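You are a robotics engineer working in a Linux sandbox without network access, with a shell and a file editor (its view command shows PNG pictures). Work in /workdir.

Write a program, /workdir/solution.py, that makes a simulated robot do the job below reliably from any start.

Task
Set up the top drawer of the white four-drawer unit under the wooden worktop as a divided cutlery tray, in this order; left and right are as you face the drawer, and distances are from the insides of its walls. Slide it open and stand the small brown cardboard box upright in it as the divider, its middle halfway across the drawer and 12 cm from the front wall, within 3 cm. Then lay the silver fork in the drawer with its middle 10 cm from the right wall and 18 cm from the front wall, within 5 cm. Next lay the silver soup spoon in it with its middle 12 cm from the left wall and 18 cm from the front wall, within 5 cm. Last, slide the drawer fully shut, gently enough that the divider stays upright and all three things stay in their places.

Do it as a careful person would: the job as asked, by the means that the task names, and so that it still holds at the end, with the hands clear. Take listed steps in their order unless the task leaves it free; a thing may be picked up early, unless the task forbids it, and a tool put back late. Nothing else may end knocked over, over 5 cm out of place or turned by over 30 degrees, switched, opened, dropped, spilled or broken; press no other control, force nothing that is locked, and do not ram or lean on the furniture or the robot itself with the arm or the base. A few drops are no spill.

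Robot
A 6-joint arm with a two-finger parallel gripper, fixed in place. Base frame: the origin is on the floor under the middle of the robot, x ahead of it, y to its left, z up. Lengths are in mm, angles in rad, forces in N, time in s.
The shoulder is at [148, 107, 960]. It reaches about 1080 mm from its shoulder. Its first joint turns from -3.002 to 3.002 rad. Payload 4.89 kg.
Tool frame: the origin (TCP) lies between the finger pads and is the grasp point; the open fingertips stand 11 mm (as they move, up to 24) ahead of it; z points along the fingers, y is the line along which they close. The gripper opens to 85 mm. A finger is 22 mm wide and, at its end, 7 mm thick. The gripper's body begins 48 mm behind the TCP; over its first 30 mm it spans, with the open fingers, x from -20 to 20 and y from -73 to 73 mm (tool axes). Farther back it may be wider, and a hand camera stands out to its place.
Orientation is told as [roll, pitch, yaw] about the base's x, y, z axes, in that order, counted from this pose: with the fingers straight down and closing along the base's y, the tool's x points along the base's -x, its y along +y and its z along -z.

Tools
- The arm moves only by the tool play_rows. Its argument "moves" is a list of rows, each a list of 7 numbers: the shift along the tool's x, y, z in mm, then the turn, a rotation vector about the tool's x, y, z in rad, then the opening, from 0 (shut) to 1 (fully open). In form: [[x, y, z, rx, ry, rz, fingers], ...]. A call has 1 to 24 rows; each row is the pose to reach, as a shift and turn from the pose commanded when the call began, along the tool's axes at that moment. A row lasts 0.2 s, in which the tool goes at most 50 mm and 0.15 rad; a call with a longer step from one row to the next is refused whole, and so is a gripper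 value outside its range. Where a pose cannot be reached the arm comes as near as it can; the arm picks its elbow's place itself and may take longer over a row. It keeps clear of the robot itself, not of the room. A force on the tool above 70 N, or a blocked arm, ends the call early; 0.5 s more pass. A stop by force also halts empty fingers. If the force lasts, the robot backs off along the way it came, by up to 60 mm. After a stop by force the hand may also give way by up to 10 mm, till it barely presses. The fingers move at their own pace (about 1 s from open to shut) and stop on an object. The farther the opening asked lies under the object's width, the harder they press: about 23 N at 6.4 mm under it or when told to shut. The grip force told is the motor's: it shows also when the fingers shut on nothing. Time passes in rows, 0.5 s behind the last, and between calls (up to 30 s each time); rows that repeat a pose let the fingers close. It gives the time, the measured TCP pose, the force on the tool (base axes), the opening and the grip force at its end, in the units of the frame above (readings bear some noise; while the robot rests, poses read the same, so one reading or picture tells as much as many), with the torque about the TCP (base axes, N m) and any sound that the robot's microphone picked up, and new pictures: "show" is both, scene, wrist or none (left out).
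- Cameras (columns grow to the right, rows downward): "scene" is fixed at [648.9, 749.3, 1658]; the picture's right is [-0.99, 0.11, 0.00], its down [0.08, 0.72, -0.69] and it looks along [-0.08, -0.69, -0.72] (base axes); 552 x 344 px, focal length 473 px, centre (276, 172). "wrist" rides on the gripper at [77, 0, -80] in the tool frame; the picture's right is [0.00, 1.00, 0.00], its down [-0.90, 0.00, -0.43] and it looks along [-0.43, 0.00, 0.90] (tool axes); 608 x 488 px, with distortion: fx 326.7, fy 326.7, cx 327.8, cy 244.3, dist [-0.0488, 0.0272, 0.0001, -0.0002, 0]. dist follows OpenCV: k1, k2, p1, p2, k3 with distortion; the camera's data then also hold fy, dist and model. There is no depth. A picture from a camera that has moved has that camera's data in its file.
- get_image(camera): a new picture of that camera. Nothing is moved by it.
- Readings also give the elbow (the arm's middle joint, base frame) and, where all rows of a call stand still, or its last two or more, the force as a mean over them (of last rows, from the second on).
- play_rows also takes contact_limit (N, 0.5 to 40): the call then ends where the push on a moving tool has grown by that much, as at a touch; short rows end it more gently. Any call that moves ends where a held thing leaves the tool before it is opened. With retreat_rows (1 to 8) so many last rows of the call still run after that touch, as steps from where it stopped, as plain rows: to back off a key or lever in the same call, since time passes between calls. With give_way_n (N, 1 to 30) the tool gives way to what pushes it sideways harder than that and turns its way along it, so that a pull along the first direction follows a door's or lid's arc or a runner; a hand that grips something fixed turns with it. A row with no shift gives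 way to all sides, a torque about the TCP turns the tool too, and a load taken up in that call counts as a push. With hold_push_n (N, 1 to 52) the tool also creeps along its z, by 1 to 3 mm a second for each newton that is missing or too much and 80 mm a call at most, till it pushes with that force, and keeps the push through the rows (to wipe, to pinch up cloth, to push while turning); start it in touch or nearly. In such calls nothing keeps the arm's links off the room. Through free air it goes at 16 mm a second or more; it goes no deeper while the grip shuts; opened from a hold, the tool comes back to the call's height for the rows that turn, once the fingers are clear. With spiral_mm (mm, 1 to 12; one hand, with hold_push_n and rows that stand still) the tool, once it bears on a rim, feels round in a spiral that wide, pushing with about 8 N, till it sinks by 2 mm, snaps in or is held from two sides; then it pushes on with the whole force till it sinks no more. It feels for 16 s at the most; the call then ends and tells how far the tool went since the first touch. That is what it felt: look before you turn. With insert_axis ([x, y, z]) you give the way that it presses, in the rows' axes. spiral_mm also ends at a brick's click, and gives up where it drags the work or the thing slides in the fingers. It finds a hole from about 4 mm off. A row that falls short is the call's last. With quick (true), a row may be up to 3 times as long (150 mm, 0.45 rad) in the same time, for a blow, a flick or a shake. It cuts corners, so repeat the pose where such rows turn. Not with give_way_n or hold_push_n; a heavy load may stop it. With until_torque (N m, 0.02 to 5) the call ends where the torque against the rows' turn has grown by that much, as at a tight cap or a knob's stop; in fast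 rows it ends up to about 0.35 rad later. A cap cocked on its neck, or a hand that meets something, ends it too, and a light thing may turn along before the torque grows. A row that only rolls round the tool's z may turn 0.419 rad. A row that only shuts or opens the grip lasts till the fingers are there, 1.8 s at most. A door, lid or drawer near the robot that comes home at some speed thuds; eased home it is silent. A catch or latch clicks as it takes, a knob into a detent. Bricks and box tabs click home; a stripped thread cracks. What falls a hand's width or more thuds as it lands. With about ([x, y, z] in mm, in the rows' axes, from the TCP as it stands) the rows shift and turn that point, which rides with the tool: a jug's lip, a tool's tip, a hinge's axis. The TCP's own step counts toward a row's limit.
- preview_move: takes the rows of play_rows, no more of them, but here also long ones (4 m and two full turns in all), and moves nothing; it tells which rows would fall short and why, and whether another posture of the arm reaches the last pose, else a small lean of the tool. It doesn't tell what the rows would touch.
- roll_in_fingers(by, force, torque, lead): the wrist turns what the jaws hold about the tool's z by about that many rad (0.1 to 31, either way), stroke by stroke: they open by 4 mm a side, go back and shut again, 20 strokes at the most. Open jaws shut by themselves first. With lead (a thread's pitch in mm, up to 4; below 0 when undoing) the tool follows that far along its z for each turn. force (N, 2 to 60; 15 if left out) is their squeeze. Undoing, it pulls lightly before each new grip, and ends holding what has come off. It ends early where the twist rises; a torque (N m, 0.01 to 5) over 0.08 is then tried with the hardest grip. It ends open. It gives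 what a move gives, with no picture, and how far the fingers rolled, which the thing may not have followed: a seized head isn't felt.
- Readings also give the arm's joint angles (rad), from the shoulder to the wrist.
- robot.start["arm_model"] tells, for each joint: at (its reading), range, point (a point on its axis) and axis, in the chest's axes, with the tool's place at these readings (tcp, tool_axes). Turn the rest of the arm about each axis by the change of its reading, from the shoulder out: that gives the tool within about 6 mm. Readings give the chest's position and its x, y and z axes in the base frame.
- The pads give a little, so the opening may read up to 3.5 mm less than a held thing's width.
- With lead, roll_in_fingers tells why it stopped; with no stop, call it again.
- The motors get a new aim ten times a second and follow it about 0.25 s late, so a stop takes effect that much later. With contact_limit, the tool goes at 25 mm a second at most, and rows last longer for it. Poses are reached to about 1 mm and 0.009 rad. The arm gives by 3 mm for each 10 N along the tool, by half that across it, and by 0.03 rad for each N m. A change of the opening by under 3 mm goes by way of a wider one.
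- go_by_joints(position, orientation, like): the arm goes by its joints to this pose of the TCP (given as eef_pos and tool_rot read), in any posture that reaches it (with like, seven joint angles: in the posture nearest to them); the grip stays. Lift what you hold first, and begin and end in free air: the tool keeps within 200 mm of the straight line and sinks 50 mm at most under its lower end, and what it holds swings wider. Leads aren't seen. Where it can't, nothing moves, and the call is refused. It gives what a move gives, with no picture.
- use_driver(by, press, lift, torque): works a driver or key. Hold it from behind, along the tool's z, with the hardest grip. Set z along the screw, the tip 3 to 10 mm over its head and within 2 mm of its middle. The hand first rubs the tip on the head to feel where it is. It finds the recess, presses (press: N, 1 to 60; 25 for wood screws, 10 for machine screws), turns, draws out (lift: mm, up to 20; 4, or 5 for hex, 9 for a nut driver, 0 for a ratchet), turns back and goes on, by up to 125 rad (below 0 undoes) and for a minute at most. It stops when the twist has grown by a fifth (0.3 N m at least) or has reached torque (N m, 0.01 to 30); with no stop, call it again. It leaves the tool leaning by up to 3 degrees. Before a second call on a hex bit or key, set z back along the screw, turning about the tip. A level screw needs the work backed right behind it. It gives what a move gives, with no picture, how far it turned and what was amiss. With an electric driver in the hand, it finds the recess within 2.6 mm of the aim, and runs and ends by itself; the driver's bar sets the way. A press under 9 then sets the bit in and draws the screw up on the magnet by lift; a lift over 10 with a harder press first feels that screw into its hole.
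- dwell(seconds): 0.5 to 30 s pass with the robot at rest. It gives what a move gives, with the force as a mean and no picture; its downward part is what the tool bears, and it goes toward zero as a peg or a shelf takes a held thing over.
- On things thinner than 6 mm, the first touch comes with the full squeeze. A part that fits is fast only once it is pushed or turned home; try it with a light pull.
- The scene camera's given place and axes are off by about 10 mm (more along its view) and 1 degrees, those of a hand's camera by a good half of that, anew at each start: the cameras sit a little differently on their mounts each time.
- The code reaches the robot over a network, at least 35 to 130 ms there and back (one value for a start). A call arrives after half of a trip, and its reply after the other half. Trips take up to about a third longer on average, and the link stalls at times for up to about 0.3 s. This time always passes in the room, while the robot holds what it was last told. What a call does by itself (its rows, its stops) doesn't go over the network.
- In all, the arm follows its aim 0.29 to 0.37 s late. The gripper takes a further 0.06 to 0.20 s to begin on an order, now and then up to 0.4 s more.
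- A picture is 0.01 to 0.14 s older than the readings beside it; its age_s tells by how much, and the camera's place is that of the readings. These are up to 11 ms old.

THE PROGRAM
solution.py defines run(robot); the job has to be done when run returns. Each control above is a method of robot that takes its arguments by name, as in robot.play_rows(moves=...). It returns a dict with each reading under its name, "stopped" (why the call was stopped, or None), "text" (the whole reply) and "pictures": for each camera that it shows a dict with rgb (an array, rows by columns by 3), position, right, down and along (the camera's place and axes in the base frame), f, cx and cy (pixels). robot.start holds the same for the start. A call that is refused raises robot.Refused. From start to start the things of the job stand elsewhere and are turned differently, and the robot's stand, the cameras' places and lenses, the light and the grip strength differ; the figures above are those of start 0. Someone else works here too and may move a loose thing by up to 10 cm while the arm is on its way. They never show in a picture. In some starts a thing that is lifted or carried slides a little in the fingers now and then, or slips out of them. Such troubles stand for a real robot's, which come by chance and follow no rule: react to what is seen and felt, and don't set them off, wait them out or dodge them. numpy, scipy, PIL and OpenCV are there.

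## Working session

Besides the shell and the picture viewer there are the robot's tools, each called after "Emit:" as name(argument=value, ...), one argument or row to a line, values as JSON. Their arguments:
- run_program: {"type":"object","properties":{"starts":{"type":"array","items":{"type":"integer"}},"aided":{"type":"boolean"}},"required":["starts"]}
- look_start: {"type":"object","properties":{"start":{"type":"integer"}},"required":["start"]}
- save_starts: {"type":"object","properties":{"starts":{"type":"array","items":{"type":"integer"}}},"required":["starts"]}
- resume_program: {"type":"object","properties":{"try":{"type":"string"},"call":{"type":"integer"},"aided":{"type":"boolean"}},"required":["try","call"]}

Start 0 reads:
time: 0.0
eef_pos: [526.5, -210.0, 1125.0]
tool_rot: [0.0, 0.0, 0.0]
force: [0.4, 0.5, -0.2]
moment: [0.01, 0.01, 0.02]
grip_width: 84.9
finger_force: 0.0
joint angles: [-0.688, 0.005, 0.0, 1.613, 1.618, 1.571, -0.689]
elbow: [64.8, 2.3, 1383.3]
chest position: [-0.0, -0.0, 960.0]
chest axes: [[1.0, 0.0002, 0.0], [-0.0002, 1.0, 0.0], [0.0, 0.0, 1.0]]
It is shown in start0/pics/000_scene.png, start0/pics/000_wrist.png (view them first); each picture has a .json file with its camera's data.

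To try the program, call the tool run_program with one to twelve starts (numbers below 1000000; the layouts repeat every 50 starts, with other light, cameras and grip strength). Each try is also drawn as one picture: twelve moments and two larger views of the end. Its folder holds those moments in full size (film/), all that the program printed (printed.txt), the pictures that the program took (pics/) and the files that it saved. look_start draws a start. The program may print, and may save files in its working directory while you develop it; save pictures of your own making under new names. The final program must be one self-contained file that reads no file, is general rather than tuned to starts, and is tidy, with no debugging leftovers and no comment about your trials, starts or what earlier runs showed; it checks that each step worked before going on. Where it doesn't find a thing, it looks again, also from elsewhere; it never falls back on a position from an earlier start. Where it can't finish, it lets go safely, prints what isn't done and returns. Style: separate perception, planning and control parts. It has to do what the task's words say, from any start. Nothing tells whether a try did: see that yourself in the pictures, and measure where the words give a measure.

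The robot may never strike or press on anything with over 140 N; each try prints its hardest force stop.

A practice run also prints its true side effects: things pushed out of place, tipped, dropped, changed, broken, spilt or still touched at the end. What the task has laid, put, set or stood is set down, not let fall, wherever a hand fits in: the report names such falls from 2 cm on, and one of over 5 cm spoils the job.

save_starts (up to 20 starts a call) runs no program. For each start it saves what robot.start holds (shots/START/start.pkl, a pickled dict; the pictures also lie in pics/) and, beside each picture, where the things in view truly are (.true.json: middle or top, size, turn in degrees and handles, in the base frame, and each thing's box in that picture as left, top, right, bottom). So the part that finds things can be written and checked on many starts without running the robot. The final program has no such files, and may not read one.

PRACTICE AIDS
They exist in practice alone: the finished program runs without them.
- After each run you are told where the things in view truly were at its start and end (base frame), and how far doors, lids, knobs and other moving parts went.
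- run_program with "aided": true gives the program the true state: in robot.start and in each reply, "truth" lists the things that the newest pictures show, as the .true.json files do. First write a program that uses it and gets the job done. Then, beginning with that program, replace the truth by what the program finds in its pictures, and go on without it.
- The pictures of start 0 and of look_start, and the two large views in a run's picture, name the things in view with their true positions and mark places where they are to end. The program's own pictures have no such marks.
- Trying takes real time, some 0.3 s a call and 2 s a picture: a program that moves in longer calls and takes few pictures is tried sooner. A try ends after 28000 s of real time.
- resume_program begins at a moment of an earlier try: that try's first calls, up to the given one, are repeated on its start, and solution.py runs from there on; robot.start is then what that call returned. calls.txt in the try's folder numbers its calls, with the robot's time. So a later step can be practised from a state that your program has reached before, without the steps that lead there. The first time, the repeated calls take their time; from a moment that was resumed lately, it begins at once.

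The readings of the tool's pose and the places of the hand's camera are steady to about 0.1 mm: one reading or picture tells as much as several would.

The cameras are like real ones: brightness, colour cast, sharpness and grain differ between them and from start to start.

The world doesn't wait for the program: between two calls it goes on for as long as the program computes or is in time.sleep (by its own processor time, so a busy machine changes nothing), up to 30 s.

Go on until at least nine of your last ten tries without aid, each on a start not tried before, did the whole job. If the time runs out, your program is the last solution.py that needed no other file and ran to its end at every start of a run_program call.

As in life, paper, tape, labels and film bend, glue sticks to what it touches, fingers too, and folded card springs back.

```bash
cd /workdir; ls -laR . | head -50; cat start0/pics/*.json; nproc; free -g; python3 -c "import sys, cv2, numpy, scipy; print(sys.version, cv2.__version__, numpy.__version__, scipy.__version__)"
```

```text
.:
total 16
drwxr-xr-x  4 agent agent 4096 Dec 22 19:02 .
drwxr-xr-x 22 root  root  4096 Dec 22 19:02 ..
drwxr-xr-x  2 agent agent 4096 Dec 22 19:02 pics
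drwxr-xr-x  3 agent agent 4096 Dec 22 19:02 start0

./pics:
total 8
drwxr-xr-x 2 agent agent 4096 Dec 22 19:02 .
drwxr-xr-x 4 agent agent 4096 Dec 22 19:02 ..

./start0:
total 12
drwxr-xr-x 3 agent agent 4096 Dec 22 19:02 .
drwxr-xr-x 4 agent agent 4096 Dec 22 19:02 ..
drwxr-xr-x 2 agent agent 4096 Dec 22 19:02 pics

./start0/pics:
total 724
drwxr-xr-x 2 agent agent   4096 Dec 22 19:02 .
drwxr-xr-x 3 agent agent   4096 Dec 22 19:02 ..
-rw-r--r-- 1 agent agent    196 Jan  1  1970 000_scene.json
-rw-r--r-- 1 agent agent 331775 Jan  1  1970 000_scene.png
-rw-r--r-- 1 agent agent    275 Jan  1  1970 000_wrist.json
-rw-r--r-- 1 agent agent 392895 Jan  1  1970 000_wrist.png
{"position": [648.9, 749.3, 1658.0], "right": [-0.9935, 0.1138, 0.0], "down": [0.0824, 0.7192, -0.6899], "along": [-0.0785, -0.6854, -0.7239], "f": 472.6, "cx": 276.0, "cy": 172.0, "age_s": 0.041}{"position": [449.3, -210.3, 1205.4], "right": [-0.0008, 1.0, -0.0017], "down": [0.9022, 0.0015, 0.4313], "along": [0.4313, -0.0011, -0.9022], "f": 326.7, "cx": 327.8, "cy": 244.3, "fy": 326.7, "dist": [-0.0488, 0.0272, 0.0001, -0.0002, 0], "model": "radial", "age_s": 0.035}2
               total        used        free      shared  buff/cache   available
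Mem:               3           0           3           0           0           3
Swap:              0           0           0
3.13.15 (main, Aug  5 2026, 12:25:43) [GCC 15.3.0] 4.12.0 2.3.5 1.16.1
```

View /workdir/start0/pics/000_scene.png

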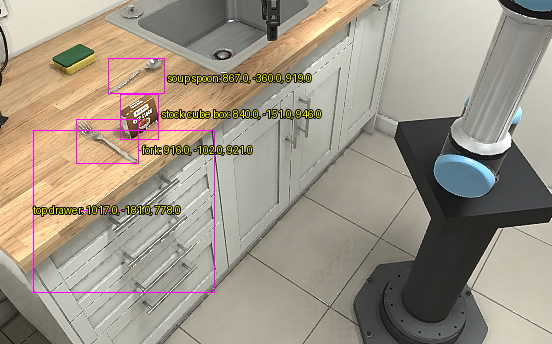

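View /workdir/start0/pics/000_wrist.png

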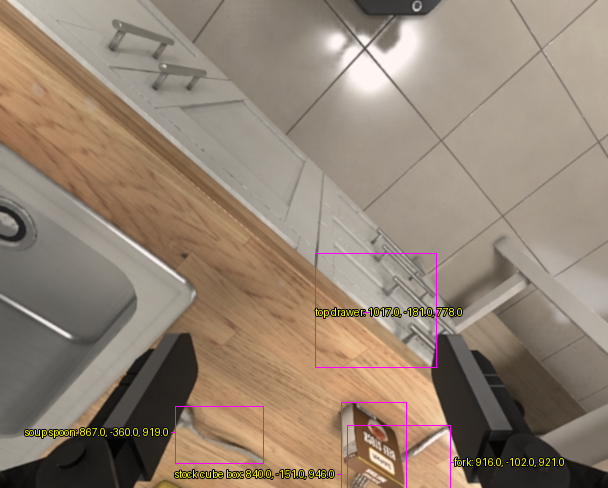

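Emit:
save_starts(
  starts=[0,1,2,3,4,5,6,7,8,9,10,11,12,13,14,15,16,17,18,19],
)

```text
shots/0: start.pkl, pics/000_scene.true.json, pics/000_wrist.true.json
shots/1: start.pkl, pics/000_scene.true.json, pics/000_wrist.true.json
shots/2: start.pkl, pics/000_scene.true.json, pics/000_wrist.true.json
shots/3: start.pkl, pics/000_scene.true.json, pics/000_wrist.true.json
shots/4: start.pkl, pics/000_scene.true.json, pics/000_wrist.true.json
shots/5: start.pkl, pics/000_scene.true.json, pics/000_wrist.true.json
shots/6: start.pkl, pics/000_scene.true.json, pics/000_wrist.true.json
shots/7: start.pkl, pics/000_scene.true.json, pics/000_wrist.true.json
shots/8: start.pkl, pics/000_scene.true.json, pics/000_wrist.true.json
shots/9: start.pkl, pics/000_scene.true.json, pics/000_wrist.true.json
shots/10: start.pkl, pics/000_scene.true.json, pics/000_wrist.true.json
shots/11: start.pkl, pics/000_scene.true.json, pics/000_wrist.true.json
shots/12: start.pkl, pics/000_scene.true.json, pics/000_wrist.true.json
shots/13: start.pkl, pics/000_scene.true.json, pics/000_wrist.true.json
shots/14: start.pkl, pics/000_scene.true.json, pics/000_wrist.true.json
shots/15: start.pkl, pics/000_scene.true.json, pics/000_wrist.true.json
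shots/16: start.pkl, pics/000_scene.true.json, pics/000_wrist.true.json
shots/17: start.pkl, pics/000_scene.true.json, pics/000_wrist.true.json
shots/18: start.pkl, pics/000_scene.true.json, pics/000_wrist.true.json
shots/19: start.pkl, pics/000_scene.true.json, pics/000_wrist.true.json
```

Emit:
look_start(
  start=1,
)

```text
time: 0.0
eef_pos: [497.2, -18.0, 1210.8]
tool_rot: [0.0, 0.0, 0.0]
force: [-0.2, 0.5, 0.0]
moment: [-0.01, -0.01, 0.0]
grip_width: 85.1
finger_force: 0.0
joint angles: [-0.353, -0.162, 0.0, 1.545, 1.382, 1.571, -0.353]
elbow: [0.6, 31.6, 1379.9]
chest position: [0.1, -0.0, 960.1]
chest axes: [[1.0, 0.0002, 0.0], [-0.0002, 1.0, 0.0], [0.0, 0.0, 1.0]]
pictures: runs/002_start1/pics/000_scene.png, runs/002_start1/pics/000_wrist.png
```

Emit:
save_starts(
  starts=[20,21,22,23,24,25,26,27,28,29,30,31,32,33,34,35,36,37,38,39],
)

```text
shots/20: start.pkl, pics/000_scene.true.json, pics/000_wrist.true.json
shots/21: start.pkl, pics/000_scene.true.json, pics/000_wrist.true.json
shots/22: start.pkl, pics/000_scene.true.json, pics/000_wrist.true.json
shots/23: start.pkl, pics/000_scene.true.json, pics/000_wrist.true.json
shots/24: start.pkl, pics/000_scene.true.json, pics/000_wrist.true.json
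shots/25: start.pkl, pics/000_scene.true.json, pics/000_wrist.true.json
shots/26: start.pkl, pics/000_scene.true.json, pics/000_wrist.true.json
shots/27: start.pkl, pics/000_scene.true.json, pics/000_wrist.true.json
shots/28: start.pkl, pics/000_scene.true.json, pics/000_wrist.true.json
shots/29: start.pkl, pics/000_scene.true.json, pics/000_wrist.true.json
shots/30: start.pkl, pics/000_scene.true.json, pics/000_wrist.true.json
shots/31: start.pkl, pics/000_scene.true.json, pics/000_wrist.true.json
shots/32: start.pkl, pics/000_scene.true.json, pics/000_wrist.true.json
shots/33: start.pkl, pics/000_scene.true.json, pics/000_wrist.true.json
shots/34: start.pkl, pics/000_scene.true.json, pics/000_wrist.true.json
shots/35: start.pkl, pics/000_scene.true.json, pics/000_wrist.true.json
shots/36: start.pkl, pics/000_scene.true.json, pics/000_wrist.true.json
shots/37: start.pkl, pics/000_scene.true.json, pics/000_wrist.true.json
shots/38: start.pkl, pics/000_scene.true.json, pics/000_wrist.true.json
shots/39: start.pkl, pics/000_scene.true.json, pics/000_wrist.true.json
```

```bash
cd /workdir; ls -R shots/0 runs; cat shots/0/pics/*.true.json; python3 -c "
import pickle
d=pickle.load(open('shots/0/start.pkl','rb'))
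for k,v in d.items():
    if k=='pictures':
        for c,p in v.items():
            print(c,{a:(b.shape if hasattr(b,'shape') and b.ndim>1 else b) for a,b in p.items()})
    else: print(k,repr(v))
"
```

```text
runs:
002_start1

runs/002_start1:
pics

runs/002_start1/pics:
000_scene.json
000_scene.png
000_wrist.json
000_wrist.png

shots/0:
pics
start.pkl

shots/0/pics:
000_scene.json
000_scene.png
000_scene.true.json
000_wrist.json
000_wrist.png
000_wrist.true.json
{"time_s": 0.0, "things": [{"name": "top drawer", "centre": [1017.0, -181.0, 778.0], "handles": [[843.0, -8.0, 796.0]], "moves": "slides", "axis": [-0.71, 0.71, 0.0], "now": 0.0, "shut_open": [0.0, 475.0], "box": [33, 130, 214, 292]}, {"name": "stock cube box", "centre": [840.0, -151.0, 946.0], "size": [88.0, 24.0, 72.0], "yaw": -135.0, "tilt": 0, "foot_top_z": [910.0, 982.0], "box": [120, 94, 158, 139]}, {"name": "fork", "centre": [916.0, -102.0, 921.0], "size": [195.0, 25.0, 22.0], "yaw": -45.0, "tilt": 0, "foot_top_z": [910.0, 932.0], "handles": [[896.0, -83.0, 917.0]], "box": [76, 119, 138, 163]}, {"name": "soup spoon", "centre": [867.0, -360.0, 919.0], "size": [177.0, 45.0, 18.0], "yaw": -139.0, "tilt": 0, "foot_top_z": [910.0, 928.0], "handles": [[886.0, -344.0, 919.0]], "box": [108, 58, 164, 93]}]}{"time_s": 0.0, "things": [{"name": "top drawer", "centre": [1017.0, -181.0, 778.0], "handles": [[843.0, -8.0, 796.0]], "moves": "slides", "axis": [-0.71, 0.71, 0.0], "now": 0.0, "shut_open": [0.0, 475.0], "box": [315, 253, 436, 367]}, {"name": "stock cube box", "centre": [840.0, -151.0, 946.0], "size": [88.0, 24.0, 72.0], "yaw": -135.0, "tilt": 0, "foot_top_z": [910.0, 982.0], "box": [341, 402, 406, 493]}, {"name": "fork", "centre": [916.0, -102.0, 921.0], "size": [195.0, 25.0, 22.0], "yaw": -45.0, "tilt":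 0, "foot_top_z": [910.0, 932.0], "handles": [[896.0, -83.0, 917.0]], "box": [347, 425, 450, 499]}, {"name": "soup spoon", "centre": [867.0, -360.0, 919.0], "size": [177.0, 45.0, 18.0], "yaw": -139.0, "tilt": 0, "foot_top_z": [910.0, 928.0], "handles": [[886.0, -344.0, 919.0]], "box": [175, 406, 263, 463]}]}stopped None
text 'time: 0.0\neef_pos: [526.5, -210.0, 1125.0]\ntool_rot: [0.0, 0.0, 0.0]\nforce: [0.4, 0.5, -0.2]\nmoment: [0.01, 0.01, 0.02]\ngrip_width: 84.9\nfinger_force: 0.0\njoint angles: [-0.688, 0.005, 0.0, 1.613, 1.618, 1.571, -0.689]\nelbow: [64.8, 2.3, 1383.3]\nchest position: [-0.0, -0.0, 960.0]\nchest axes: [[1.0, 0.0002, 0.0], [-0.0002, 1.0, 0.0], [0.0, 0.0, 1.0]]'
time 0.0
eef_pos [526.5, -210.0, 1125.0]
tool_rot [0.0, 0.0, 0.0]
force [0.4, 0.5, -0.2]
moment [0.01, 0.01, 0.02]
grip_width 84.9
finger_force 0.0
joint angles [-0.688, 0.005, 0.0, 1.613, 1.618, 1.571, -0.689]
elbow [64.8, 2.3, 1383.3]
chest position [-0.0, -0.0, 960.0]
chest axes [[1.0, 0.0002, 0.0], [-0.0002, 1.0, 0.0], [0.0, 0.0, 1.0]]
scene {'position': array([ 648.9,  749.3, 1658. ]), 'right': array([-0.9935,  0.1138,  0.    ]), 'down': array([ 0.0824,  0.7192, -0.6899]), 'along': array([-0.0785, -0.6854, -0.7239]), 'f': 472.6, 'cx': 276.0, 'cy': 172.0, 'age_s': 0.041, 'rgb': (344, 552, 3)}
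wrist {'position': array([ 449.3, -210.3, 1205.4]), 'right': array([-8.0e-04,  1.0e+00, -1.7e-03]), 'down': array([0.9022, 0.0015, 0.4313]), 'along': array([ 0.4313, -0.0011, -0.9022]), 'f': 326.7, 'cx': 327.8, 'cy': 244.3, 'fy': 326.7, 'dist': array([-0.0488,  0.0272,  0.0001, -0.0002,  0.    ]), 'model': 'radial', 'age_s': 0.035, 'rgb': (488, 608, 3)}
arm_model {'at': [-0.68818, 0.00489, 0.0, 1.61216, 1.61757, 1.57132, -0.68853], 'range': [[-2.96706, 2.96706], [-1.65806, 1.95477], [0.0, 0.0], [0.03491, 2.86234], [-1.15192, 4.76475], [-2.96706, 2.96706], [-3.05433, 3.05433]], 'point': [[60.0, 0.0, 0.0], [147.6, 106.6, 0.0], [147.6, 106.6, 0.0], [66.1, 4.1, 425.0], [368.5, -244.6, 406.9], [449.2, -146.5, 406.9], [526.4, -210.1, 306.9]], 'axis': [[0.0, 0.0, 1.0], [0.6351, 0.7724, 0.0], [0.0, 0.0, 0.0], [0.6351, 0.7724, 0.0], [-0.6351, -0.7724, 0.0], [-0.7724, 0.6351, -0.0006], [0.0001, -0.0008, -1.0]], 'slides': [False, False, False, False, False, False, False], 'tcp': [526.4, -210.2, 164.9], 'tool_axes': [[-1.0, -0.0005, -0.0001], [-0.0005, 1.0, -0.0008], [0.0001, -0.0008, -1.0]]}
```

Emit:
save_starts(
  starts=[40,41,42,43,44,45,46,47,48,49],
)

```text
shots/40: start.pkl, pics/000_scene.true.json, pics/000_wrist.true.json
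shots/41: start.pkl, pics/000_scene.true.json, pics/000_wrist.true.json
shots/42: start.pkl, pics/000_scene.true.json, pics/000_wrist.true.json
shots/43: start.pkl, pics/000_scene.true.json, pics/000_wrist.true.json
shots/44: start.pkl, pics/000_scene.true.json, pics/000_wrist.true.json
shots/45: start.pkl, pics/000_scene.true.json, pics/000_wrist.true.json
shots/46: start.pkl, pics/000_scene.true.json, pics/000_wrist.true.json
shots/47: start.pkl, pics/000_scene.true.json, pics/000_wrist.true.json
shots/48: start.pkl, pics/000_scene.true.json, pics/000_wrist.true.json
shots/49: start.pkl, pics/000_scene.true.json, pics/000_wrist.true.json
```

```bash
cd /workdir; python3 -c "
import pickle,json,numpy as np,glob
for s in range(40):
    d=pickle.load(open(f'shots/{s}/start.pkl','rb'))
    T={}
    for c in ['scene','wrist']:
        for t in json.load(open(f'shots/{s}/pics/000_{c}.true.json'))['things']:
            T.setdefault(t['name'],t)
            T[t['name']].setdefault('in',[]).append(c[0])
    print(s,'eef',d['eef_pos'],d['tool_rot'],'cam',d['pictures']['scene']['position'],round(d['pictures']['scene']['f']), 'chest',d['chest position'])
    for n,t in T.items():
        if n=='top drawer': print('    ',n,t['centre'],t['handles'],t['axis'],t['shut_open'],t['now'],t['in'])
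        else: print('    ',n,t['centre'],t.get('size'),t.get('yaw'),t.get('tilt'),t.get('foot_top_z'),t.get('handles'),t['in'])
"
```

```text
0 eef [526.5, -210.0, 1125.0] [0.0, 0.0, 0.0] cam [ 648.9  749.3 1658. ] 473 chest [-0.0, -0.0, 960.0]
     top drawer [1017.0, -181.0, 778.0] [[843.0, -8.0, 796.0]] [-0.71, 0.71, 0.0] [0.0, 475.0] 0.0 ['s', 'w']
     stock cube box [840.0, -151.0, 946.0] [88.0, 24.0, 72.0] -135.0 0 [910.0, 982.0] None ['s', 'w']
     fork [916.0, -102.0, 921.0] [195.0, 25.0, 22.0] -45.0 0 [910.0, 932.0] [[896.0, -83.0, 917.0]] ['s', 'w']
     soup spoon [867.0, -360.0, 919.0] [177.0, 45.0, 18.0] -139.0 0 [910.0, 928.0] [[886.0, -344.0, 919.0]] ['s', 'w']
1 eef [497.2, -18.0, 1210.8] [0.0, 0.0, 0.0] cam [ 524.5  695.9 1608.5] 473 chest [0.1, -0.0, 960.1]
     top drawer [946.0, -393.0, 778.0] [[773.0, -220.0, 796.0]] [-0.71, 0.71, 0.0] [0.0, 475.0] 0.0 ['s', 'w']
     stock cube box [714.0, -389.0, 946.0] [88.0, 24.0, 72.0] -135.0 0 [910.0, 982.0] None ['s', 'w']
     fork [752.0, -279.0, 921.0] [195.0, 25.0, 22.0] 53.0 0 [910.0, 932.0] [[735.0, -301.0, 917.0]] ['s', 'w']
     soup spoon [750.0, -455.0, 919.0] [177.0, 45.0, 18.0] -124.0 0 [910.0, 928.0] [[763.0, -435.0, 919.0]] ['s', 'w']
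2 eef [450.6, -370.4, 1167.2] [0.0, 0.0, 0.0] cam [ 365.5  672.3 1481.4] 473 chest [0.2, -0.0, 959.9]
     top drawer [805.0, -464.0, 778.0] [[631.0, -291.0, 796.0]] [-0.71, 0.71, 0.0] [0.0, 475.0] 0.0 ['s', 'w']
     stock cube box [652.0, -543.0, 946.0] [88.0, 24.0, 72.0] -135.0 0 [910.0, 982.0] None ['s', 'w']
     fork [723.0, -445.0, 921.0] [195.0, 25.0, 22.0] 139.0 0 [910.0, 932.0] [[744.0, -463.0, 917.0]] ['s', 'w']
     soup spoon [608.0, -684.0, 919.0] [177.0, 45.0, 18.0] 131.0 0 [910.0, 928.0] [[624.0, -702.0, 919.0]] ['s', 'w']
3 eef [561.5, 146.9, 1156.5] [0.0, 0.0, 0.0] cam [ 701.6  654.2 1592.9] 473 chest [0.0, 0.0, 960.1]
     top drawer [946.0, -393.0, 778.0] [[773.0, -220.0, 796.0]] [-0.71, 0.71, 0.0] [0.0, 475.0] 0.0 ['s', 'w']
     stock cube box [764.0, -471.0, 946.0] [88.0, 24.0, 72.0] -135.0 0 [910.0, 982.0] None ['s', 'w']
     fork [902.0, -355.0, 921.0] [195.0, 25.0, 22.0] -126.0 0 [910.0, 932.0] [[918.0, -333.0, 917.0]] ['s', 'w']
     soup spoon [780.0, -655.0, 919.0] [177.0, 45.0, 18.0] 105.0 0 [910.0, 928.0] [[787.0, -679.0, 919.0]] ['s', 'w']
4 eef [212.2, 474.9, 1164.9] [0.0, 0.0, 0.0] cam [  21.1  998.6 1531.2] 473 chest [-0.0, -0.0, 959.9]
     top drawer [997.0, 441.0, 778.0] [[752.0, 441.0, 796.0]] [-1.0, 0.0, 0.0] [0.0, 475.0] 0.0 ['s', 'w']
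     stock cube box [892.0, 242.0, 946.0] [88.0, 24.0, 72.0] -90.0 0 [910.0, 982.0] None ['s', 'w']
     fork [921.0, 394.0, 921.0] [195.0, 25.0, 22.0] -122.0 0 [910.0, 932.0] [[936.0, 417.0, 917.0]] ['s', 'w']
     soup spoon [990.0, 114.0, 919.0] [177.0, 45.0, 18.0] -160.0 0 [910.0, 928.0] [[1013.0, 122.0, 919.0]] ['s', 'w']
5 eef [469.9, 232.9, 1178.0] [0.0, -0.002, 0.0] cam [ 335.4 -739.7 1847.7] 445 chest [0.1, 0.1, 960.1]
     top drawer [997.0, -159.0, 778.0] [[752.0, -159.0, 796.0]] [-1.0, 0.0, 0.0] [0.0, 475.0] 0.0 ['s', 'w']
     stock cube box [860.0, -329.0, 946.0] [88.0, 24.0, 72.0] -90.0 0 [910.0, 982.0] None ['s', 'w']
     fork [819.0, -173.0, 921.0] [195.0, 25.0, 22.0] -30.0 0 [910.0, 932.0] [[795.0, -159.0, 917.0]] ['s', 'w']
     soup spoon [984.0, -400.0, 919.0] [177.0, 45.0, 18.0] 80.0 0 [910.0, 928.0] [[980.0, -424.0, 919.0]] ['s', 'w']
6 eef [528.6, 186.2, 1135.2] [0.0, 0.0, 0.0] cam [ 796.3  576.  1610. ] 473 chest [-0.0, -0.0, 960.1]
     top drawer [946.0, -464.0, 778.0] [[773.0, -291.0, 796.0]] [-0.71, 0.71, 0.0] [0.0, 475.0] 0.0 ['s', 'w']
     stock cube box [828.0, -511.0, 946.0] [88.0, 24.0, 72.0] -135.0 0 [910.0, 982.0] None ['s', 'w']
     fork [810.0, -399.0, 921.0] [195.0, 25.0, 22.0] 37.0 0 [910.0, 932.0] [[789.0, -415.0, 917.0]] ['s', 'w']
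     soup spoon [826.0, -698.0, 919.0] [177.0, 45.0, 18.0] -176.0 0 [910.0, 928.0] [[851.0, -697.0, 919.0]] ['s', 'w']
7 eef [350.3, -331.8, 1119.8] [0.0, 0.0, 0.0] cam [ 179.6  768.2 1480.6] 473 chest [0.1, -0.0, 959.9]
     top drawer [997.0, 41.0, 778.0] [[752.0, 41.0, 796.0]] [-1.0, 0.0, 0.0] [0.0, 475.0] 0.0 ['s', 'w']
     stock cube box [812.0, -158.0, 946.0] [88.0, 24.0, 72.0] -90.0 0 [910.0, 982.0] None ['s', 'w']
     fork [942.0, 21.0, 921.0] [195.0, 25.0, 22.0] -76.0 0 [910.0, 932.0] [[936.0, 48.0, 917.0]] ['s', 'w']
     soup spoon [1072.0, -230.0, 919.0] [177.0, 45.0, 18.0] -5.0 0 [910.0, 928.0] [[1047.0, -228.0, 919.0]] ['s', 'w']
8 eef [566.7, 104.7, 1190.8] [0.0, 0.0, 0.0] cam [1014.7  358.4 1698.6] 473 chest [0.0, -0.1, 960.0]
     top drawer [1017.0, -605.0, 778.0] [[844.0, -432.0, 796.0]] [-0.71, 0.71, 0.0] [0.0, 475.0] 0.0 ['s', 'w']
     stock cube box [861.0, -550.0, 946.0] [88.0, 24.0, 72.0] -135.0 0 [910.0, 982.0] None ['s', 'w']
     fork [935.0, -541.0, 921.0] [195.0, 25.0, 22.0] -132.0 0 [910.0, 932.0] [[953.0, -521.0, 917.0]] ['s', 'w']
     soup spoon [680.0, -701.0, 919.0] [177.0, 45.0, 18.0] 140.0 0 [910.0, 928.0] [[699.0, -716.0, 919.0]] ['s', 'w']
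9 eef [379.0, 304.5, 1160.0] [0.0, 0.0, 0.0] cam [  63.9  821.7 1568.9] 473 chest [-0.1, 0.0, 960.1]
     top drawer [1047.0, 291.0, 778.0] [[802.0, 291.0, 796.0]] [-1.0, 0.0, 0.0] [0.0, 475.0] 0.0 ['s', 'w']
     stock cube box [898.0, 176.0, 946.0] [88.0, 24.0, 72.0] -90.0 0 [910.0, 982.0] None ['s', 'w']
     fork [1012.0, 267.0, 921.0] [195.0, 25.0, 22.0] -78.0 0 [910.0, 932.0] [[1006.0, 294.0, 917.0]] ['s', 'w']
     soup spoon [1073.0, -9.0, 919.0] [177.0, 45.0, 18.0] -139.0 0 [910.0, 928.0] [[1092.0, 7.0, 919.0]] ['s', 'w']
10 eef [425.8, -370.8, 1170.3] [0.0, 0.0, 0.0] cam [ 427.   634.2 1677.3] 473 chest [0.0, -0.1, 960.0]
     top drawer [1097.0, -59.0, 778.0] [[852.0, -59.0, 796.0]] [-1.0, 0.0, 0.0] [0.0, 475.0] 0.0 ['s', 'w']
     stock cube box [987.0, -228.0, 946.0] [88.0, 24.0, 72.0] -90.0 0 [910.0, 982.0] None ['s', 'w']
     fork [925.0, -93.0, 921.0] [195.0, 25.0, 22.0] -152.0 0 [910.0, 932.0] [[949.0, -80.0, 917.0]] ['s', 'w']
     soup spoon [917.0, -356.0, 919.0] [177.0, 45.0, 18.0] -23.0 1 [910.0, 929.0] [[894.0, -347.0, 919.0]] ['s', 'w']
11 eef [527.8, -208.3, 1147.5] [0.0, 0.0, 0.0] cam [1120.  -105.2 1559.4] 473 chest [0.0, -0.1, 960.1]
     top drawer [390.0, -947.0, 778.0] [[391.0, -702.0, 796.0]] [0.0, 1.0, 0.0] [0.0, 475.0] 0.0 ['s', 'w']
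     stock cube box [191.0, -805.0, 946.0] [88.0, 24.0, 72.0] 180.0 0 [910.0, 982.0] None ['s', 'w']
     fork [386.0, -869.0, 921.0] [195.0, 25.0, 22.0] -163.0 0 [910.0, 932.0] [[412.0, -861.0, 917.0]] ['s', 'w']
     soup spoon [203.0, -925.0, 919.0] [177.0, 45.0, 18.0] 122.0 0 [910.0, 928.0] [[216.0, -946.0, 919.0]] ['s', 'w']
12 eef [267.1, 378.1, 1137.0] [0.0, 0.0, 0.0] cam [-271.2  839.7 1808.1] 473 chest [0.0, -0.0, 960.0]
     top drawer [606.0, 946.0, 778.0] [[432.0, 773.0, 796.0]] [-0.71, -0.71, 0.0] [0.0, 475.0] 0.0 ['s', 'w']
     stock cube box [558.0, 798.0, 946.0] [88.0, 24.0, 72.0] -45.0 0 [910.0, 982.0] None ['s', 'w']
     fork [607.0, 897.0, 921.0] [195.0, 25.0, 22.0] -30.0 0 [910.0, 932.0] [[583.0, 910.0, 917.0]] ['s', 'w']
     soup spoon [658.0, 642.0, 919.0] [177.0, 45.0, 18.0] -129.0 0 [910.0, 928.0] [[673.0, 661.0, 919.0]] ['s', 'w']
13 eef [324.9, -441.9, 1108.7] [0.0, 0.0, 0.0] cam [-355.1 -607.8 1571.4] 466 chest [-0.1, -0.1, 960.1]
     top drawer [805.0, -676.0, 778.0] [[631.0, -503.0, 796.0]] [-0.71, 0.71, 0.0] [0.0, 475.0] 0.0 ['s', 'w']
     stock cube box [669.0, -740.0, 946.0] [88.0, 24.0, 72.0] -135.0 0 [910.0, 982.0] None ['s', 'w']
     fork [684.0, -626.0, 921.0] [195.0, 25.0, 22.0] -135.0 0 [910.0, 932.0] [[703.0, -606.0, 917.0]] ['s', 'w']
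     soup spoon [431.0, -747.0, 919.0] [177.0, 45.0, 18.0] -148.0 0 [910.0, 928.0] [[453.0, -734.0, 919.0]] ['s', 'w']
14 eef [405.6, 226.5, 1211.2] [0.0, 0.0, 0.0] cam [ 661.6 -236.  1611.6] 449 chest [-0.1, 0.0, 960.0]
     top drawer [641.0, 911.0, 778.0] [[468.0, 737.0, 796.0]] [-0.71, -0.71, 0.0] [0.0, 475.0] 0.0 ['s', 'w']
     stock cube box [675.0, 803.0, 946.0] [88.0, 24.0, 72.0] -45.0 0 [910.0, 982.0] None ['s', 'w']
     fork [548.0, 777.0, 921.0] [195.0, 25.0, 22.0] 4.0 0 [910.0, 932.0] [[521.0, 775.0, 917.0]] ['s', 'w']
     soup spoon [772.0, 704.0, 919.0] [177.0, 45.0, 18.0] 2.0 0 [910.0, 928.0] [[747.0, 703.0, 919.0]] ['s', 'w']
15 eef [273.3, 428.7, 1143.6] [0.0, 0.0, 0.0] cam [-351.6  840.  1565.8] 441 chest [0.1, -0.0, 959.8]
     top drawer [747.0, 691.0, 778.0] [[502.0, 691.0, 796.0]] [-1.0, 0.0, 0.0] [0.0, 475.0] 0.0 ['s', 'w']
     stock cube box [649.0, 526.0, 946.0] [88.0, 24.0, 72.0] -90.0 0 [910.0, 982.0] None ['s', 'w']
     fork [640.0, 680.0, 921.0] [195.0, 25.0, 22.0] -68.0 0 [910.0, 932.0] [[630.0, 705.0, 917.0]] ['s', 'w']
     soup spoon [841.0, 393.0, 919.0] [177.0, 45.0, 18.0] 28.0 0 [910.0, 928.0] [[819.0, 381.0, 919.0]] ['s', 'w']
16 eef [605.4, -206.6, 1124.4] [0.0, 0.0, 0.0] cam [-179.3 -476.5 1811.5] 473 chest [-0.0, -0.1, 960.0]
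     top drawer [734.0, -747.0, 778.0] [[561.0, -573.0, 796.0]] [-0.71, 0.71, 0.0] [0.0, 475.0] 0.0 ['s', 'w']
     stock cube box [566.0, -831.0, 946.0] [88.0, 24.0, 72.0] -135.0 0 [910.0, 982.0] None ['s', 'w']
     fork [583.0, -643.0, 921.0] [195.0, 25.0, 22.0] -157.0 0 [910.0, 932.0] [[609.0, -632.0, 917.0]] ['s', 'w']
     soup spoon [418.0, -811.0, 919.0] [177.0, 45.0, 18.0] 119.0 0 [910.0, 928.0] [[430.0, -833.0, 919.0]] ['s', 'w']
17 eef [551.7, 98.7, 1171.9] [0.0, 0.0, 0.0] cam [ 782.8  339.5 1794.9] 473 chest [0.1, 0.0, 960.0]
     top drawer [946.0, -605.0, 778.0] [[773.0, -432.0, 796.0]] [-0.71, 0.71, 0.0] [0.0, 475.0] 0.0 ['s', 'w']
     stock cube box [682.0, -646.0, 946.0] [88.0, 24.0, 72.0] -135.0 0 [910.0, 982.0] None ['s', 'w']
     fork [786.0, -523.0, 921.0] [195.0, 25.0, 22.0] -38.0 0 [910.0, 932.0] [[765.0, -506.0, 917.0]] ['s', 'w']
     soup spoon [790.0, -726.0, 919.0] [177.0, 45.0, 18.0] 129.0 0 [910.0, 928.0] [[806.0, -745.0, 919.0]] ['s', 'w']
18 eef [556.6, -67.5, 1216.4] [0.0, 0.0, 0.0] cam [ 951.5  714.9 1671.1] 473 chest [-0.2, -0.1, 959.9]
     top drawer [1017.0, -322.0, 778.0] [[843.0, -149.0, 796.0]] [-0.71, 0.71, 0.0] [0.0, 475.0] 0.0 ['s', 'w']
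     stock cube box [845.0, -372.0, 946.0] [88.0, 24.0, 72.0] -135.0 0 [910.0, 982.0] None ['s', 'w']
     fork [849.0, -230.0, 921.0] [195.0, 25.0, 22.0] -176.0 0 [910.0, 932.0] [[876.0, -228.0, 917.0]] ['s', 'w']
     soup spoon [904.0, -549.0, 919.0] [177.0, 45.0, 18.0] -48.0 0 [910.0, 928.0] [[888.0, -531.0, 919.0]] ['s', 'w']
19 eef [446.2, 214.2, 1142.0] [0.0, -0.002, 0.0] cam [ 339.5 1046.9 1503.5] 473 chest [0.0, 0.0, 960.0]
     top drawer [997.0, 241.0, 778.0] [[752.0, 241.0, 796.0]] [-1.0, 0.0, 0.0] [0.0, 475.0] 0.0 ['s', 'w']
     stock cube box [851.0, 23.0, 946.0] [88.0, 24.0, 72.0] -90.0 0 [910.0, 982.0] None ['s', 'w']
     fork [912.0, 217.0, 921.0] [195.0, 25.0, 22.0] -71.0 0 [910.0, 932.0] [[903.0, 243.0, 917.0]] ['s', 'w']
     soup spoon [1009.0, -99.0, 919.0] [177.0, 45.0, 18.0] -176.0 0 [910.0, 928.0] [[1034.0, -97.0, 919.0]] ['s', 'w']
20 eef [127.0, -456.9, 1180.7] [0.0, 0.0, 0.0] cam [ 587.6  481.  1507. ] 473 chest [0.1, 0.0, 960.0]
     top drawer [982.0, -570.0, 778.0] [[808.0, -397.0, 796.0]] [-0.71, 0.71, 0.0] [0.0, 475.0] 0.0 ['s', 'w']
     stock cube box [813.0, -645.0, 946.0] [88.0, 24.0, 72.0] -135.0 0 [910.0, 982.0] None ['s', 'w']
     fork [891.0, -524.0, 921.0] [195.0, 25.0, 22.0] 137.0 0 [910.0, 932.0] [[911.0, -543.0, 917.0]] ['s', 'w']
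     soup spoon [657.0, -696.0, 919.0] [177.0, 45.0, 18.0] -167.0 0 [910.0, 928.0] [[681.0, -691.0, 919.0]] ['s', 'w']
21 eef [454.9, -214.7, 1130.8] [-0.002, 0.002, 0.0] cam [  63.8 1154.4 1677.1] 473 chest [0.1, -0.0, 959.9]
     top drawer [997.0, 141.0, 778.0] [[752.0, 141.0, 796.0]] [-1.0, 0.0, 0.0] [0.0, 475.0] 0.0 ['s', 'w']
     stock cube box [872.0, -19.0, 946.0] [88.0, 24.0, 72.0] -90.0 0 [910.0, 982.0] None ['s', 'w']
     fork [913.0, 101.0, 921.0] [195.0, 25.0, 22.0] 148.0 0 [910.0, 932.0] [[936.0, 86.0, 917.0]] ['s', 'w']
     soup spoon [1069.0, -115.0, 919.0] [177.0, 45.0, 18.0] -53.0 0 [910.0, 928.0] [[1054.0, -96.0, 919.0]] ['s', 'w']
22 eef [441.4, 345.6, 1147.1] [0.0, 0.0, 0.0] cam [ 205.4 1269.5 1590.1] 473 chest [0.0, -0.1, 960.1]
     top drawer [897.0, 541.0, 778.0] [[652.0, 541.0, 796.0]] [-1.0, 0.0, 0.0] [0.0, 475.0] 0.0 ['s', 'w']
     stock cube box [753.0, 389.0, 946.0] [88.0, 24.0, 72.0] -90.0 0 [910.0, 982.0] None ['s', 'w']
     fork [824.0, 535.0, 921.0] [195.0, 25.0, 22.0] -42.0 0 [910.0, 932.0] [[804.0, 553.0, 917.0]] ['s', 'w']
     soup spoon [1012.0, 293.0, 919.0] [177.0, 45.0, 18.0] -42.0 0 [910.0, 928.0] [[994.0, 309.0, 919.0]] ['s', 'w']
23 eef [599.3, -89.3, 1129.8] [0.0, 0.0, 0.0] cam [-177.2 -514.5 1624.5] 473 chest [-0.1, 0.0, 960.1]
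     top drawer [875.0, -464.0, 778.0] [[702.0, -291.0, 796.0]] [-0.71, 0.71, 0.0] [0.0, 475.0] 0.0 ['s', 'w']
     stock cube box [645.0, -451.0, 946.0] [88.0, 24.0, 72.0] -135.0 0 [910.0, 982.0] None ['s', 'w']
     fork [770.0, -443.0, 921.0] [195.0, 25.0, 22.0] -142.0 0 [910.0, 932.0] [[792.0, -426.0, 917.0]] ['s', 'w']
     soup spoon [827.0, -611.0, 919.0] [177.0, 45.0, 18.0] -117.0 0 [910.0, 928.0] [[838.0, -589.0, 919.0]] ['s', 'w']
24 eef [-219.4, -744.1, 1125.3] [0.0, 0.0, -0.002] cam [ 906.4  -62.  1484.5] 435 chest [-0.1, 0.0, 959.8]
     top drawer [390.0, -947.0, 778.0] [[391.0, -702.0, 796.0]] [0.0, 1.0, 0.0] [0.0, 475.0] 0.0 ['s', 'w']
     stock cube box [231.0, -833.0, 946.0] [88.0, 24.0, 72.0] 180.0 0 [910.0, 982.0] None ['s', 'w']
     fork [347.0, -895.0, 921.0] [195.0, 25.0, 22.0] 104.0 0 [910.0, 932.0] [[353.0, -922.0, 917.0]] ['s', 'w']
     soup spoon [119.0, -942.0, 919.0] [177.0, 45.0, 18.0] 2.0 0 [910.0, 928.0] [[94.0, -943.0, 919.0]] ['s', 'w']
     tap spout [-260.0, -1172.0, 1182.0] None None None None [[-260.0, -1060.0, 1146.0]] ['s', 'w']
25 eef [376.2, -250.4, 1152.8] [0.0, 0.0, 0.0] cam [-195.8 -575.7 1722.7] 473 chest [-0.0, 0.1, 960.0]
     top drawer [805.0, -464.0, 778.0] [[631.0, -291.0, 796.0]] [-0.71, 0.71, 0.0] [0.0, 475.0] 0.0 ['s', 'w']
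     stock cube box [668.0, -409.0, 946.0] [88.0, 24.0, 72.0] -135.0 0 [910.0, 982.0] None ['s', 'w']
     fork [738.0, -447.0, 921.0] [195.0, 25.0, 22.0] -125.0 0 [910.0, 932.0] [[753.0, -425.0, 917.0]] ['s', 'w']
     soup spoon [612.0, -679.0, 919.0] [177.0, 45.0, 18.0] 20.0 0 [910.0, 928.0] [[589.0, -687.0, 919.0]] ['s', 'w']
26 eef [189.9, -443.5, 1183.1] [0.0, 0.0, 0.0] cam [ 741.7  275.7 2096.5] 473 chest [-0.0, 0.1, 960.0]
     top drawer [591.0, -847.0, 778.0] [[591.0, -602.0, 796.0]] [0.0, 1.0, 0.0] [0.0, 475.0] 0.0 ['s', 'w']
     stock cube box [391.0, -751.0, 946.0] [88.0, 24.0, 72.0] 180.0 0 [910.0, 982.0] None ['s', 'w']
     fork [533.0, -700.0, 921.0] [195.0, 25.0, 22.0] -67.0 0 [910.0, 932.0] [[522.0, -675.0, 917.0]] ['s', 'w']
     soup spoon [318.0, -901.0, 919.0] [177.0, 45.0, 18.0] 139.0 0 [910.0, 928.0] [[337.0, -917.0, 919.0]] ['s', 'w']
27 eef [429.4, -185.8, 1129.5] [-0.002, 0.0, 0.0] cam [   58.3 -1071.9  2035.5] 473 chest [-0.0, 0.1, 960.0]
     top drawer [897.0, -259.0, 778.0] [[652.0, -259.0, 796.0]] [-1.0, 0.0, 0.0] [0.0, 475.0] 0.0 ['s', 'w']
     stock cube box [730.0, -440.0, 946.0] [88.0, 24.0, 72.0] -90.0 0 [910.0, 982.0] None ['s', 'w']
     fork [851.0, -281.0, 921.0] [195.0, 25.0, 22.0] -82.0 0 [910.0, 932.0] [[847.0, -254.0, 917.0]] ['s', 'w']
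     soup spoon [953.0, -484.0, 919.0] [177.0, 45.0, 18.0] 45.0 0 [910.0, 928.0] [[936.0, -502.0, 919.0]] ['s', 'w']
28 eef [494.9, 7.6, 1176.0] [0.0, 0.0, 0.0] cam [ 210.1 -812.8 1570.3] 473 chest [0.0, -0.2, 960.0]
     top drawer [997.0, 41.0, 778.0] [[752.0, 41.0, 796.0]] [-1.0, 0.0, 0.0] [0.0, 475.0] 0.0 ['s', 'w']
     stock cube box [864.0, -137.0, 946.0] [88.0, 24.0, 72.0] -90.0 0 [910.0, 982.0] None ['s', 'w']
     fork [972.0, 8.0, 921.0] [195.0, 25.0, 22.0] 179.0 0 [910.0, 932.0] [[999.0, 8.0, 917.0]] ['s', 'w']
     soup spoon [982.0, -220.0, 919.0] [177.0, 45.0, 18.0] 122.0 0 [910.0, 928.0] [[995.0, -241.0, 919.0]] ['s', 'w']
29 eef [178.4, -439.8, 1192.3] [-0.002, 0.0, 0.0] cam [1148.4  -25.6 1670.4] 435 chest [0.0, -0.0, 959.8]
     top drawer [640.0, -797.0, 778.0] [[641.0, -552.0, 796.0]] [0.0, 1.0, 0.0] [0.0, 475.0] 0.0 ['s', 'w']
     stock cube box [526.0, -621.0, 946.0] [88.0, 24.0, 72.0] 180.0 0 [910.0, 982.0] None ['s', 'w']
     fork [614.0, -646.0, 921.0] [195.0, 25.0, 22.0] 86.0 0 [910.0, 932.0] [[612.0, -674.0, 917.0]] ['s', 'w']
     soup spoon [405.0, -786.0, 919.0] [177.0, 45.0, 18.0] -7.0 0 [910.0, 928.0] [[380.0, -783.0, 919.0]] ['s', 'w']
30 eef [515.4, 68.0, 1154.5] [0.0, 0.0, 0.0] cam [ 319.1  836.  2145.7] 473 chest [0.0, 0.0, 960.2]
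     top drawer [1147.0, 241.0, 778.0] [[902.0, 241.0, 796.0]] [-1.0, 0.0, 0.0] [0.0, 475.0] 0.0 ['s', 'w']
     stock cube box [962.0, 36.0, 946.0] [88.0, 24.0, 72.0] -90.0 0 [910.0, 982.0] None ['s', 'w']
     fork [1058.0, 217.0, 921.0] [195.0, 25.0, 22.0] -107.0 0 [910.0, 932.0] [[1066.0, 243.0, 917.0]] ['s', 'w']
     soup spoon [1070.0, -1.0, 919.0] [177.0, 45.0, 18.0] 94.0 0 [910.0, 928.0] [[1072.0, -26.0, 919.0]] ['s', 'w']
31 eef [164.8, 489.3, 1206.7] [0.0, 0.0, 0.0] cam [-151.9 1048.8 1647.3] 473 chest [-0.1, 0.1, 960.0]
     top drawer [847.0, 691.0, 778.0] [[602.0, 691.0, 796.0]] [-1.0, 0.0, 0.0] [0.0, 475.0] 0.0 ['s', 'w']
     stock cube box [675.0, 558.0, 946.0] [88.0, 24.0, 72.0] -90.0 0 [910.0, 982.0] None ['s', 'w']
     fork [806.0, 682.0, 921.0] [195.0, 25.0, 22.0] -72.0 0 [910.0, 932.0] [[798.0, 708.0, 917.0]] ['s', 'w']
     soup spoon [932.0, 404.0, 919.0] [177.0, 45.0, 18.0] 63.0 0 [910.0, 928.0] [[921.0, 382.0, 919.0]] ['s', 'w']
32 eef [356.5, 261.9, 1175.5] [0.0, 0.0, 0.0] cam [-293.2  959.5 1790.4] 473 chest [-0.1, -0.1, 960.0]
     top drawer [570.0, 911.0, 778.0] [[397.0, 737.0, 796.0]] [-0.71, -0.71, 0.0] [0.0, 475.0] 0.0 ['s', 'w']
     stock cube box [663.0, 747.0, 946.0] [88.0, 24.0, 72.0] -45.0 0 [910.0, 982.0] None ['s', 'w']
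     fork [527.0, 817.0, 921.0] [195.0, 25.0, 22.0] -137.0 0 [910.0, 932.0] [[547.0, 835.0, 917.0]] ['s', 'w']
     soup spoon [744.0, 682.0, 919.0] [177.0, 45.0, 18.0] 41.0 0 [910.0, 928.0] [[725.0, 665.0, 919.0]] ['s', 'w']
33 eef [454.5, 328.1, 1144.7] [0.0, 0.0, 0.0] cam [ 436.1  470.5 1807.1] 336 chest [-0.0, 0.1, 960.0]
     top drawer [1088.0, -181.0, 778.0] [[914.0, -8.0, 796.0]] [-0.71, 0.71, 0.0] [0.0, 475.0] 0.0 ['s', 'w']
     stock cube box [916.0, -165.0, 946.0] [88.0, 24.0, 72.0] -135.0 0 [910.0, 982.0] None ['s', 'w']
     fork [960.0, -87.0, 921.0] [195.0, 25.0, 22.0] 144.0 0 [910.0, 932.0] [[982.0, -103.0, 917.0]] ['s', 'w']
     soup spoon [897.0, -419.0, 919.0] [177.0, 45.0, 18.0] -43.0 0 [910.0, 928.0] [[879.0, -403.0, 919.0]] ['s', 'w']
34 eef [396.6, 235.0, 1214.7] [0.0, -0.002, 0.0] cam [ 158.2  704.5 1783.8] 473 chest [-0.0, -0.1, 960.0]
     top drawer [997.0, 241.0, 778.0] [[752.0, 241.0, 796.0]] [-1.0, 0.0, 0.0] [0.0, 475.0] 0.0 ['s', 'w']
     stock cube box [838.0, 30.0, 946.0] [88.0, 24.0, 72.0] -90.0 0 [910.0, 982.0] None ['s', 'w']
     fork [905.0, 179.0, 921.0] [195.0, 25.0, 22.0] 42.0 0 [910.0, 932.0] [[885.0, 160.0, 917.0]] ['s', 'w']
     soup spoon [981.0, -62.0, 919.0] [177.0, 45.0, 18.0] 120.0 0 [910.0, 928.0] [[993.0, -84.0, 919.0]] ['s', 'w']
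35 eef [178.1, -400.6, 1132.9] [-0.002, 0.0, 0.0] cam [ 992.   232.7 1966.2] 473 chest [-0.1, -0.1, 959.9]
     top drawer [640.0, -897.0, 778.0] [[641.0, -652.0, 796.0]] [0.0, 1.0, 0.0] [0.0, 475.0] 0.0 ['s', 'w']
     stock cube box [592.0, -781.0, 946.0] [88.0, 24.0, 72.0] 180.0 0 [910.0, 982.0] None ['s', 'w']
     fork [606.0, -723.0, 921.0] [195.0, 25.0, 22.0] -176.0 0 [910.0, 932.0] [[633.0, -721.0, 917.0]] ['s', 'w']
     soup spoon [348.0, -961.0, 919.0] [177.0, 45.0, 18.0] -158.0 0 [910.0, 928.0] [[371.0, -952.0, 919.0]] ['s', 'w']
36 eef [394.3, 197.8, 1152.5] [0.0, -0.002, 0.0] cam [ 219.8 -658.1 1740. ] 464 chest [-0.1, -0.1, 960.0]
     top drawer [1047.0, -9.0, 778.0] [[802.0, -9.0, 796.0]] [-1.0, 0.0, 0.0] [0.0, 475.0] 0.0 ['s', 'w']
     stock cube box [892.0, -69.0, 946.0] [88.0, 24.0, 72.0] -90.0 0 [910.0, 982.0] None ['s', 'w']
     fork [977.0, -53.0, 921.0] [195.0, 25.0, 22.0] -101.0 0 [910.0, 932.0] [[982.0, -26.0, 917.0]] ['s', 'w']
     soup spoon [879.0, -324.0, 920.0] [177.0, 45.0, 18.0] -67.0 1 [910.0, 931.0] [[869.0, -301.0, 920.0]] ['s', 'w']
37 eef [491.9, -355.4, 1139.9] [0.0, 0.0, 0.0] cam [ 850.   823.3 1544.1] 425 chest [0.1, -0.1, 959.9]
     top drawer [1017.0, -110.0, 778.0] [[843.0, 63.0, 796.0]] [-0.71, 0.71, 0.0] [0.0, 475.0] 0.0 ['s', 'w']
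     stock cube box [768.0, -121.0, 946.0] [88.0, 24.0, 72.0] -135.0 0 [910.0, 982.0] None ['s', 'w']
     fork [891.0, -22.0, 921.0] [195.0, 25.0, 22.0] -149.0 0 [910.0, 932.0] [[914.0, -8.0, 917.0]] ['s', 'w']
     soup spoon [786.0, -329.0, 919.0] [177.0, 45.0, 18.0] -88.0 0 [910.0, 928.0] [[785.0, -304.0, 919.0]] ['s', 'w']
     tap spout [716.0, -729.0, 1182.0] None None None None [[637.0, -650.0, 1146.0]] ['s', 'w']
38 eef [419.9, 425.8, 1123.4] [0.0, 0.0, 0.0] cam [  115.  -1013.5  1625.6] 473 chest [-0.1, -0.1, 960.1]
     top drawer [947.0, 191.0, 778.0] [[702.0, 191.0, 796.0]] [-1.0, 0.0, 0.0] [0.0, 475.0] 0.0 ['s', 'w']
     stock cube box [789.0, -8.0, 946.0] [88.0, 24.0, 72.0] -90.0 0 [910.0, 982.0] None ['s', 'w']
     fork [877.0, 190.0, 921.0] [195.0, 25.0, 22.0] -65.0 0 [910.0, 932.0] [[865.0, 215.0, 917.0]] ['s', 'w']
     soup spoon [913.0, -90.0, 919.0] [177.0, 45.0, 18.0] -2.0 0 [910.0, 928.0] [[888.0, -89.0, 919.0]] ['s', 'w']
39 eef [462.5, -316.4, 1216.0] [0.0, 0.0, 0.0] cam [ 474.7  633.  1594. ] 473 chest [-0.0, 0.1, 959.8]
     top drawer [875.0, -393.0, 778.0] [[702.0, -220.0, 796.0]] [-0.71, 0.71, 0.0] [0.0, 475.0] 0.0 ['s', 'w']
     stock cube box [685.0, -462.0, 946.0] [88.0, 24.0, 72.0] -135.0 0 [910.0, 982.0] None ['s', 'w']
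     fork [782.0, -383.0, 921.0] [195.0, 25.0, 22.0] 151.0 0 [910.0, 932.0] [[806.0, -396.0, 917.0]] ['s', 'w']
     soup spoon [781.0, -570.0, 919.0] [177.0, 45.0, 18.0] -9.0 0 [910.0, 928.0] [[756.0, -566.0, 919.0]] ['s', 'w']
```

```bash
cd /workdir; mkdir -p dev view; cat > dev/mont.py <<'E'
import sys,cv2,numpy as np
def mont(ims,cols,out,scale=1.0,labels=None):
    ims=[cv2.resize(i,None,fx=scale,fy=scale,interpolation=cv2.INTER_AREA if scale<1 else cv2.INTER_CUBIC) for i in ims]
    h=max(i.shape[0] for i in ims); w=max(i.shape[1] for i in ims)
    rows=(len(ims)+cols-1)//cols
    M=np.zeros((rows*h,cols*w,3),np.uint8)
    for k,i in enumerate(ims):
        if i.ndim==2: i=cv2.cvtColor(i,cv2.COLOR_GRAY2BGR)
        i=i.copy()
        if labels is not None: cv2.putText(i,str(labels[k]),(4,16),0,0.55,(0,0,255),2)
        M[k//cols*h:k//cols*h+i.shape[0],k%cols*w:k%cols*w+i.shape[1]]=i
    cv2.imwrite(out,M)
E
python3 -c "
import sys; sys.path.insert(0,'dev')
from mont import *
for j in range(4):
    S=list(range(12*j,12*j+12))
    mont([cv2.imread(f'shots/{s}/pics/000_scene.png') for s in S],3,f'view/scene{j}.png',1.0,S)
S=list(range(12))
mont([cv2.imread(f'shots/{s}/pics/000_wrist.png') for s in S],4,f'view/wrist0.png',0.75,S)
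"
```

```text
(no output)
```

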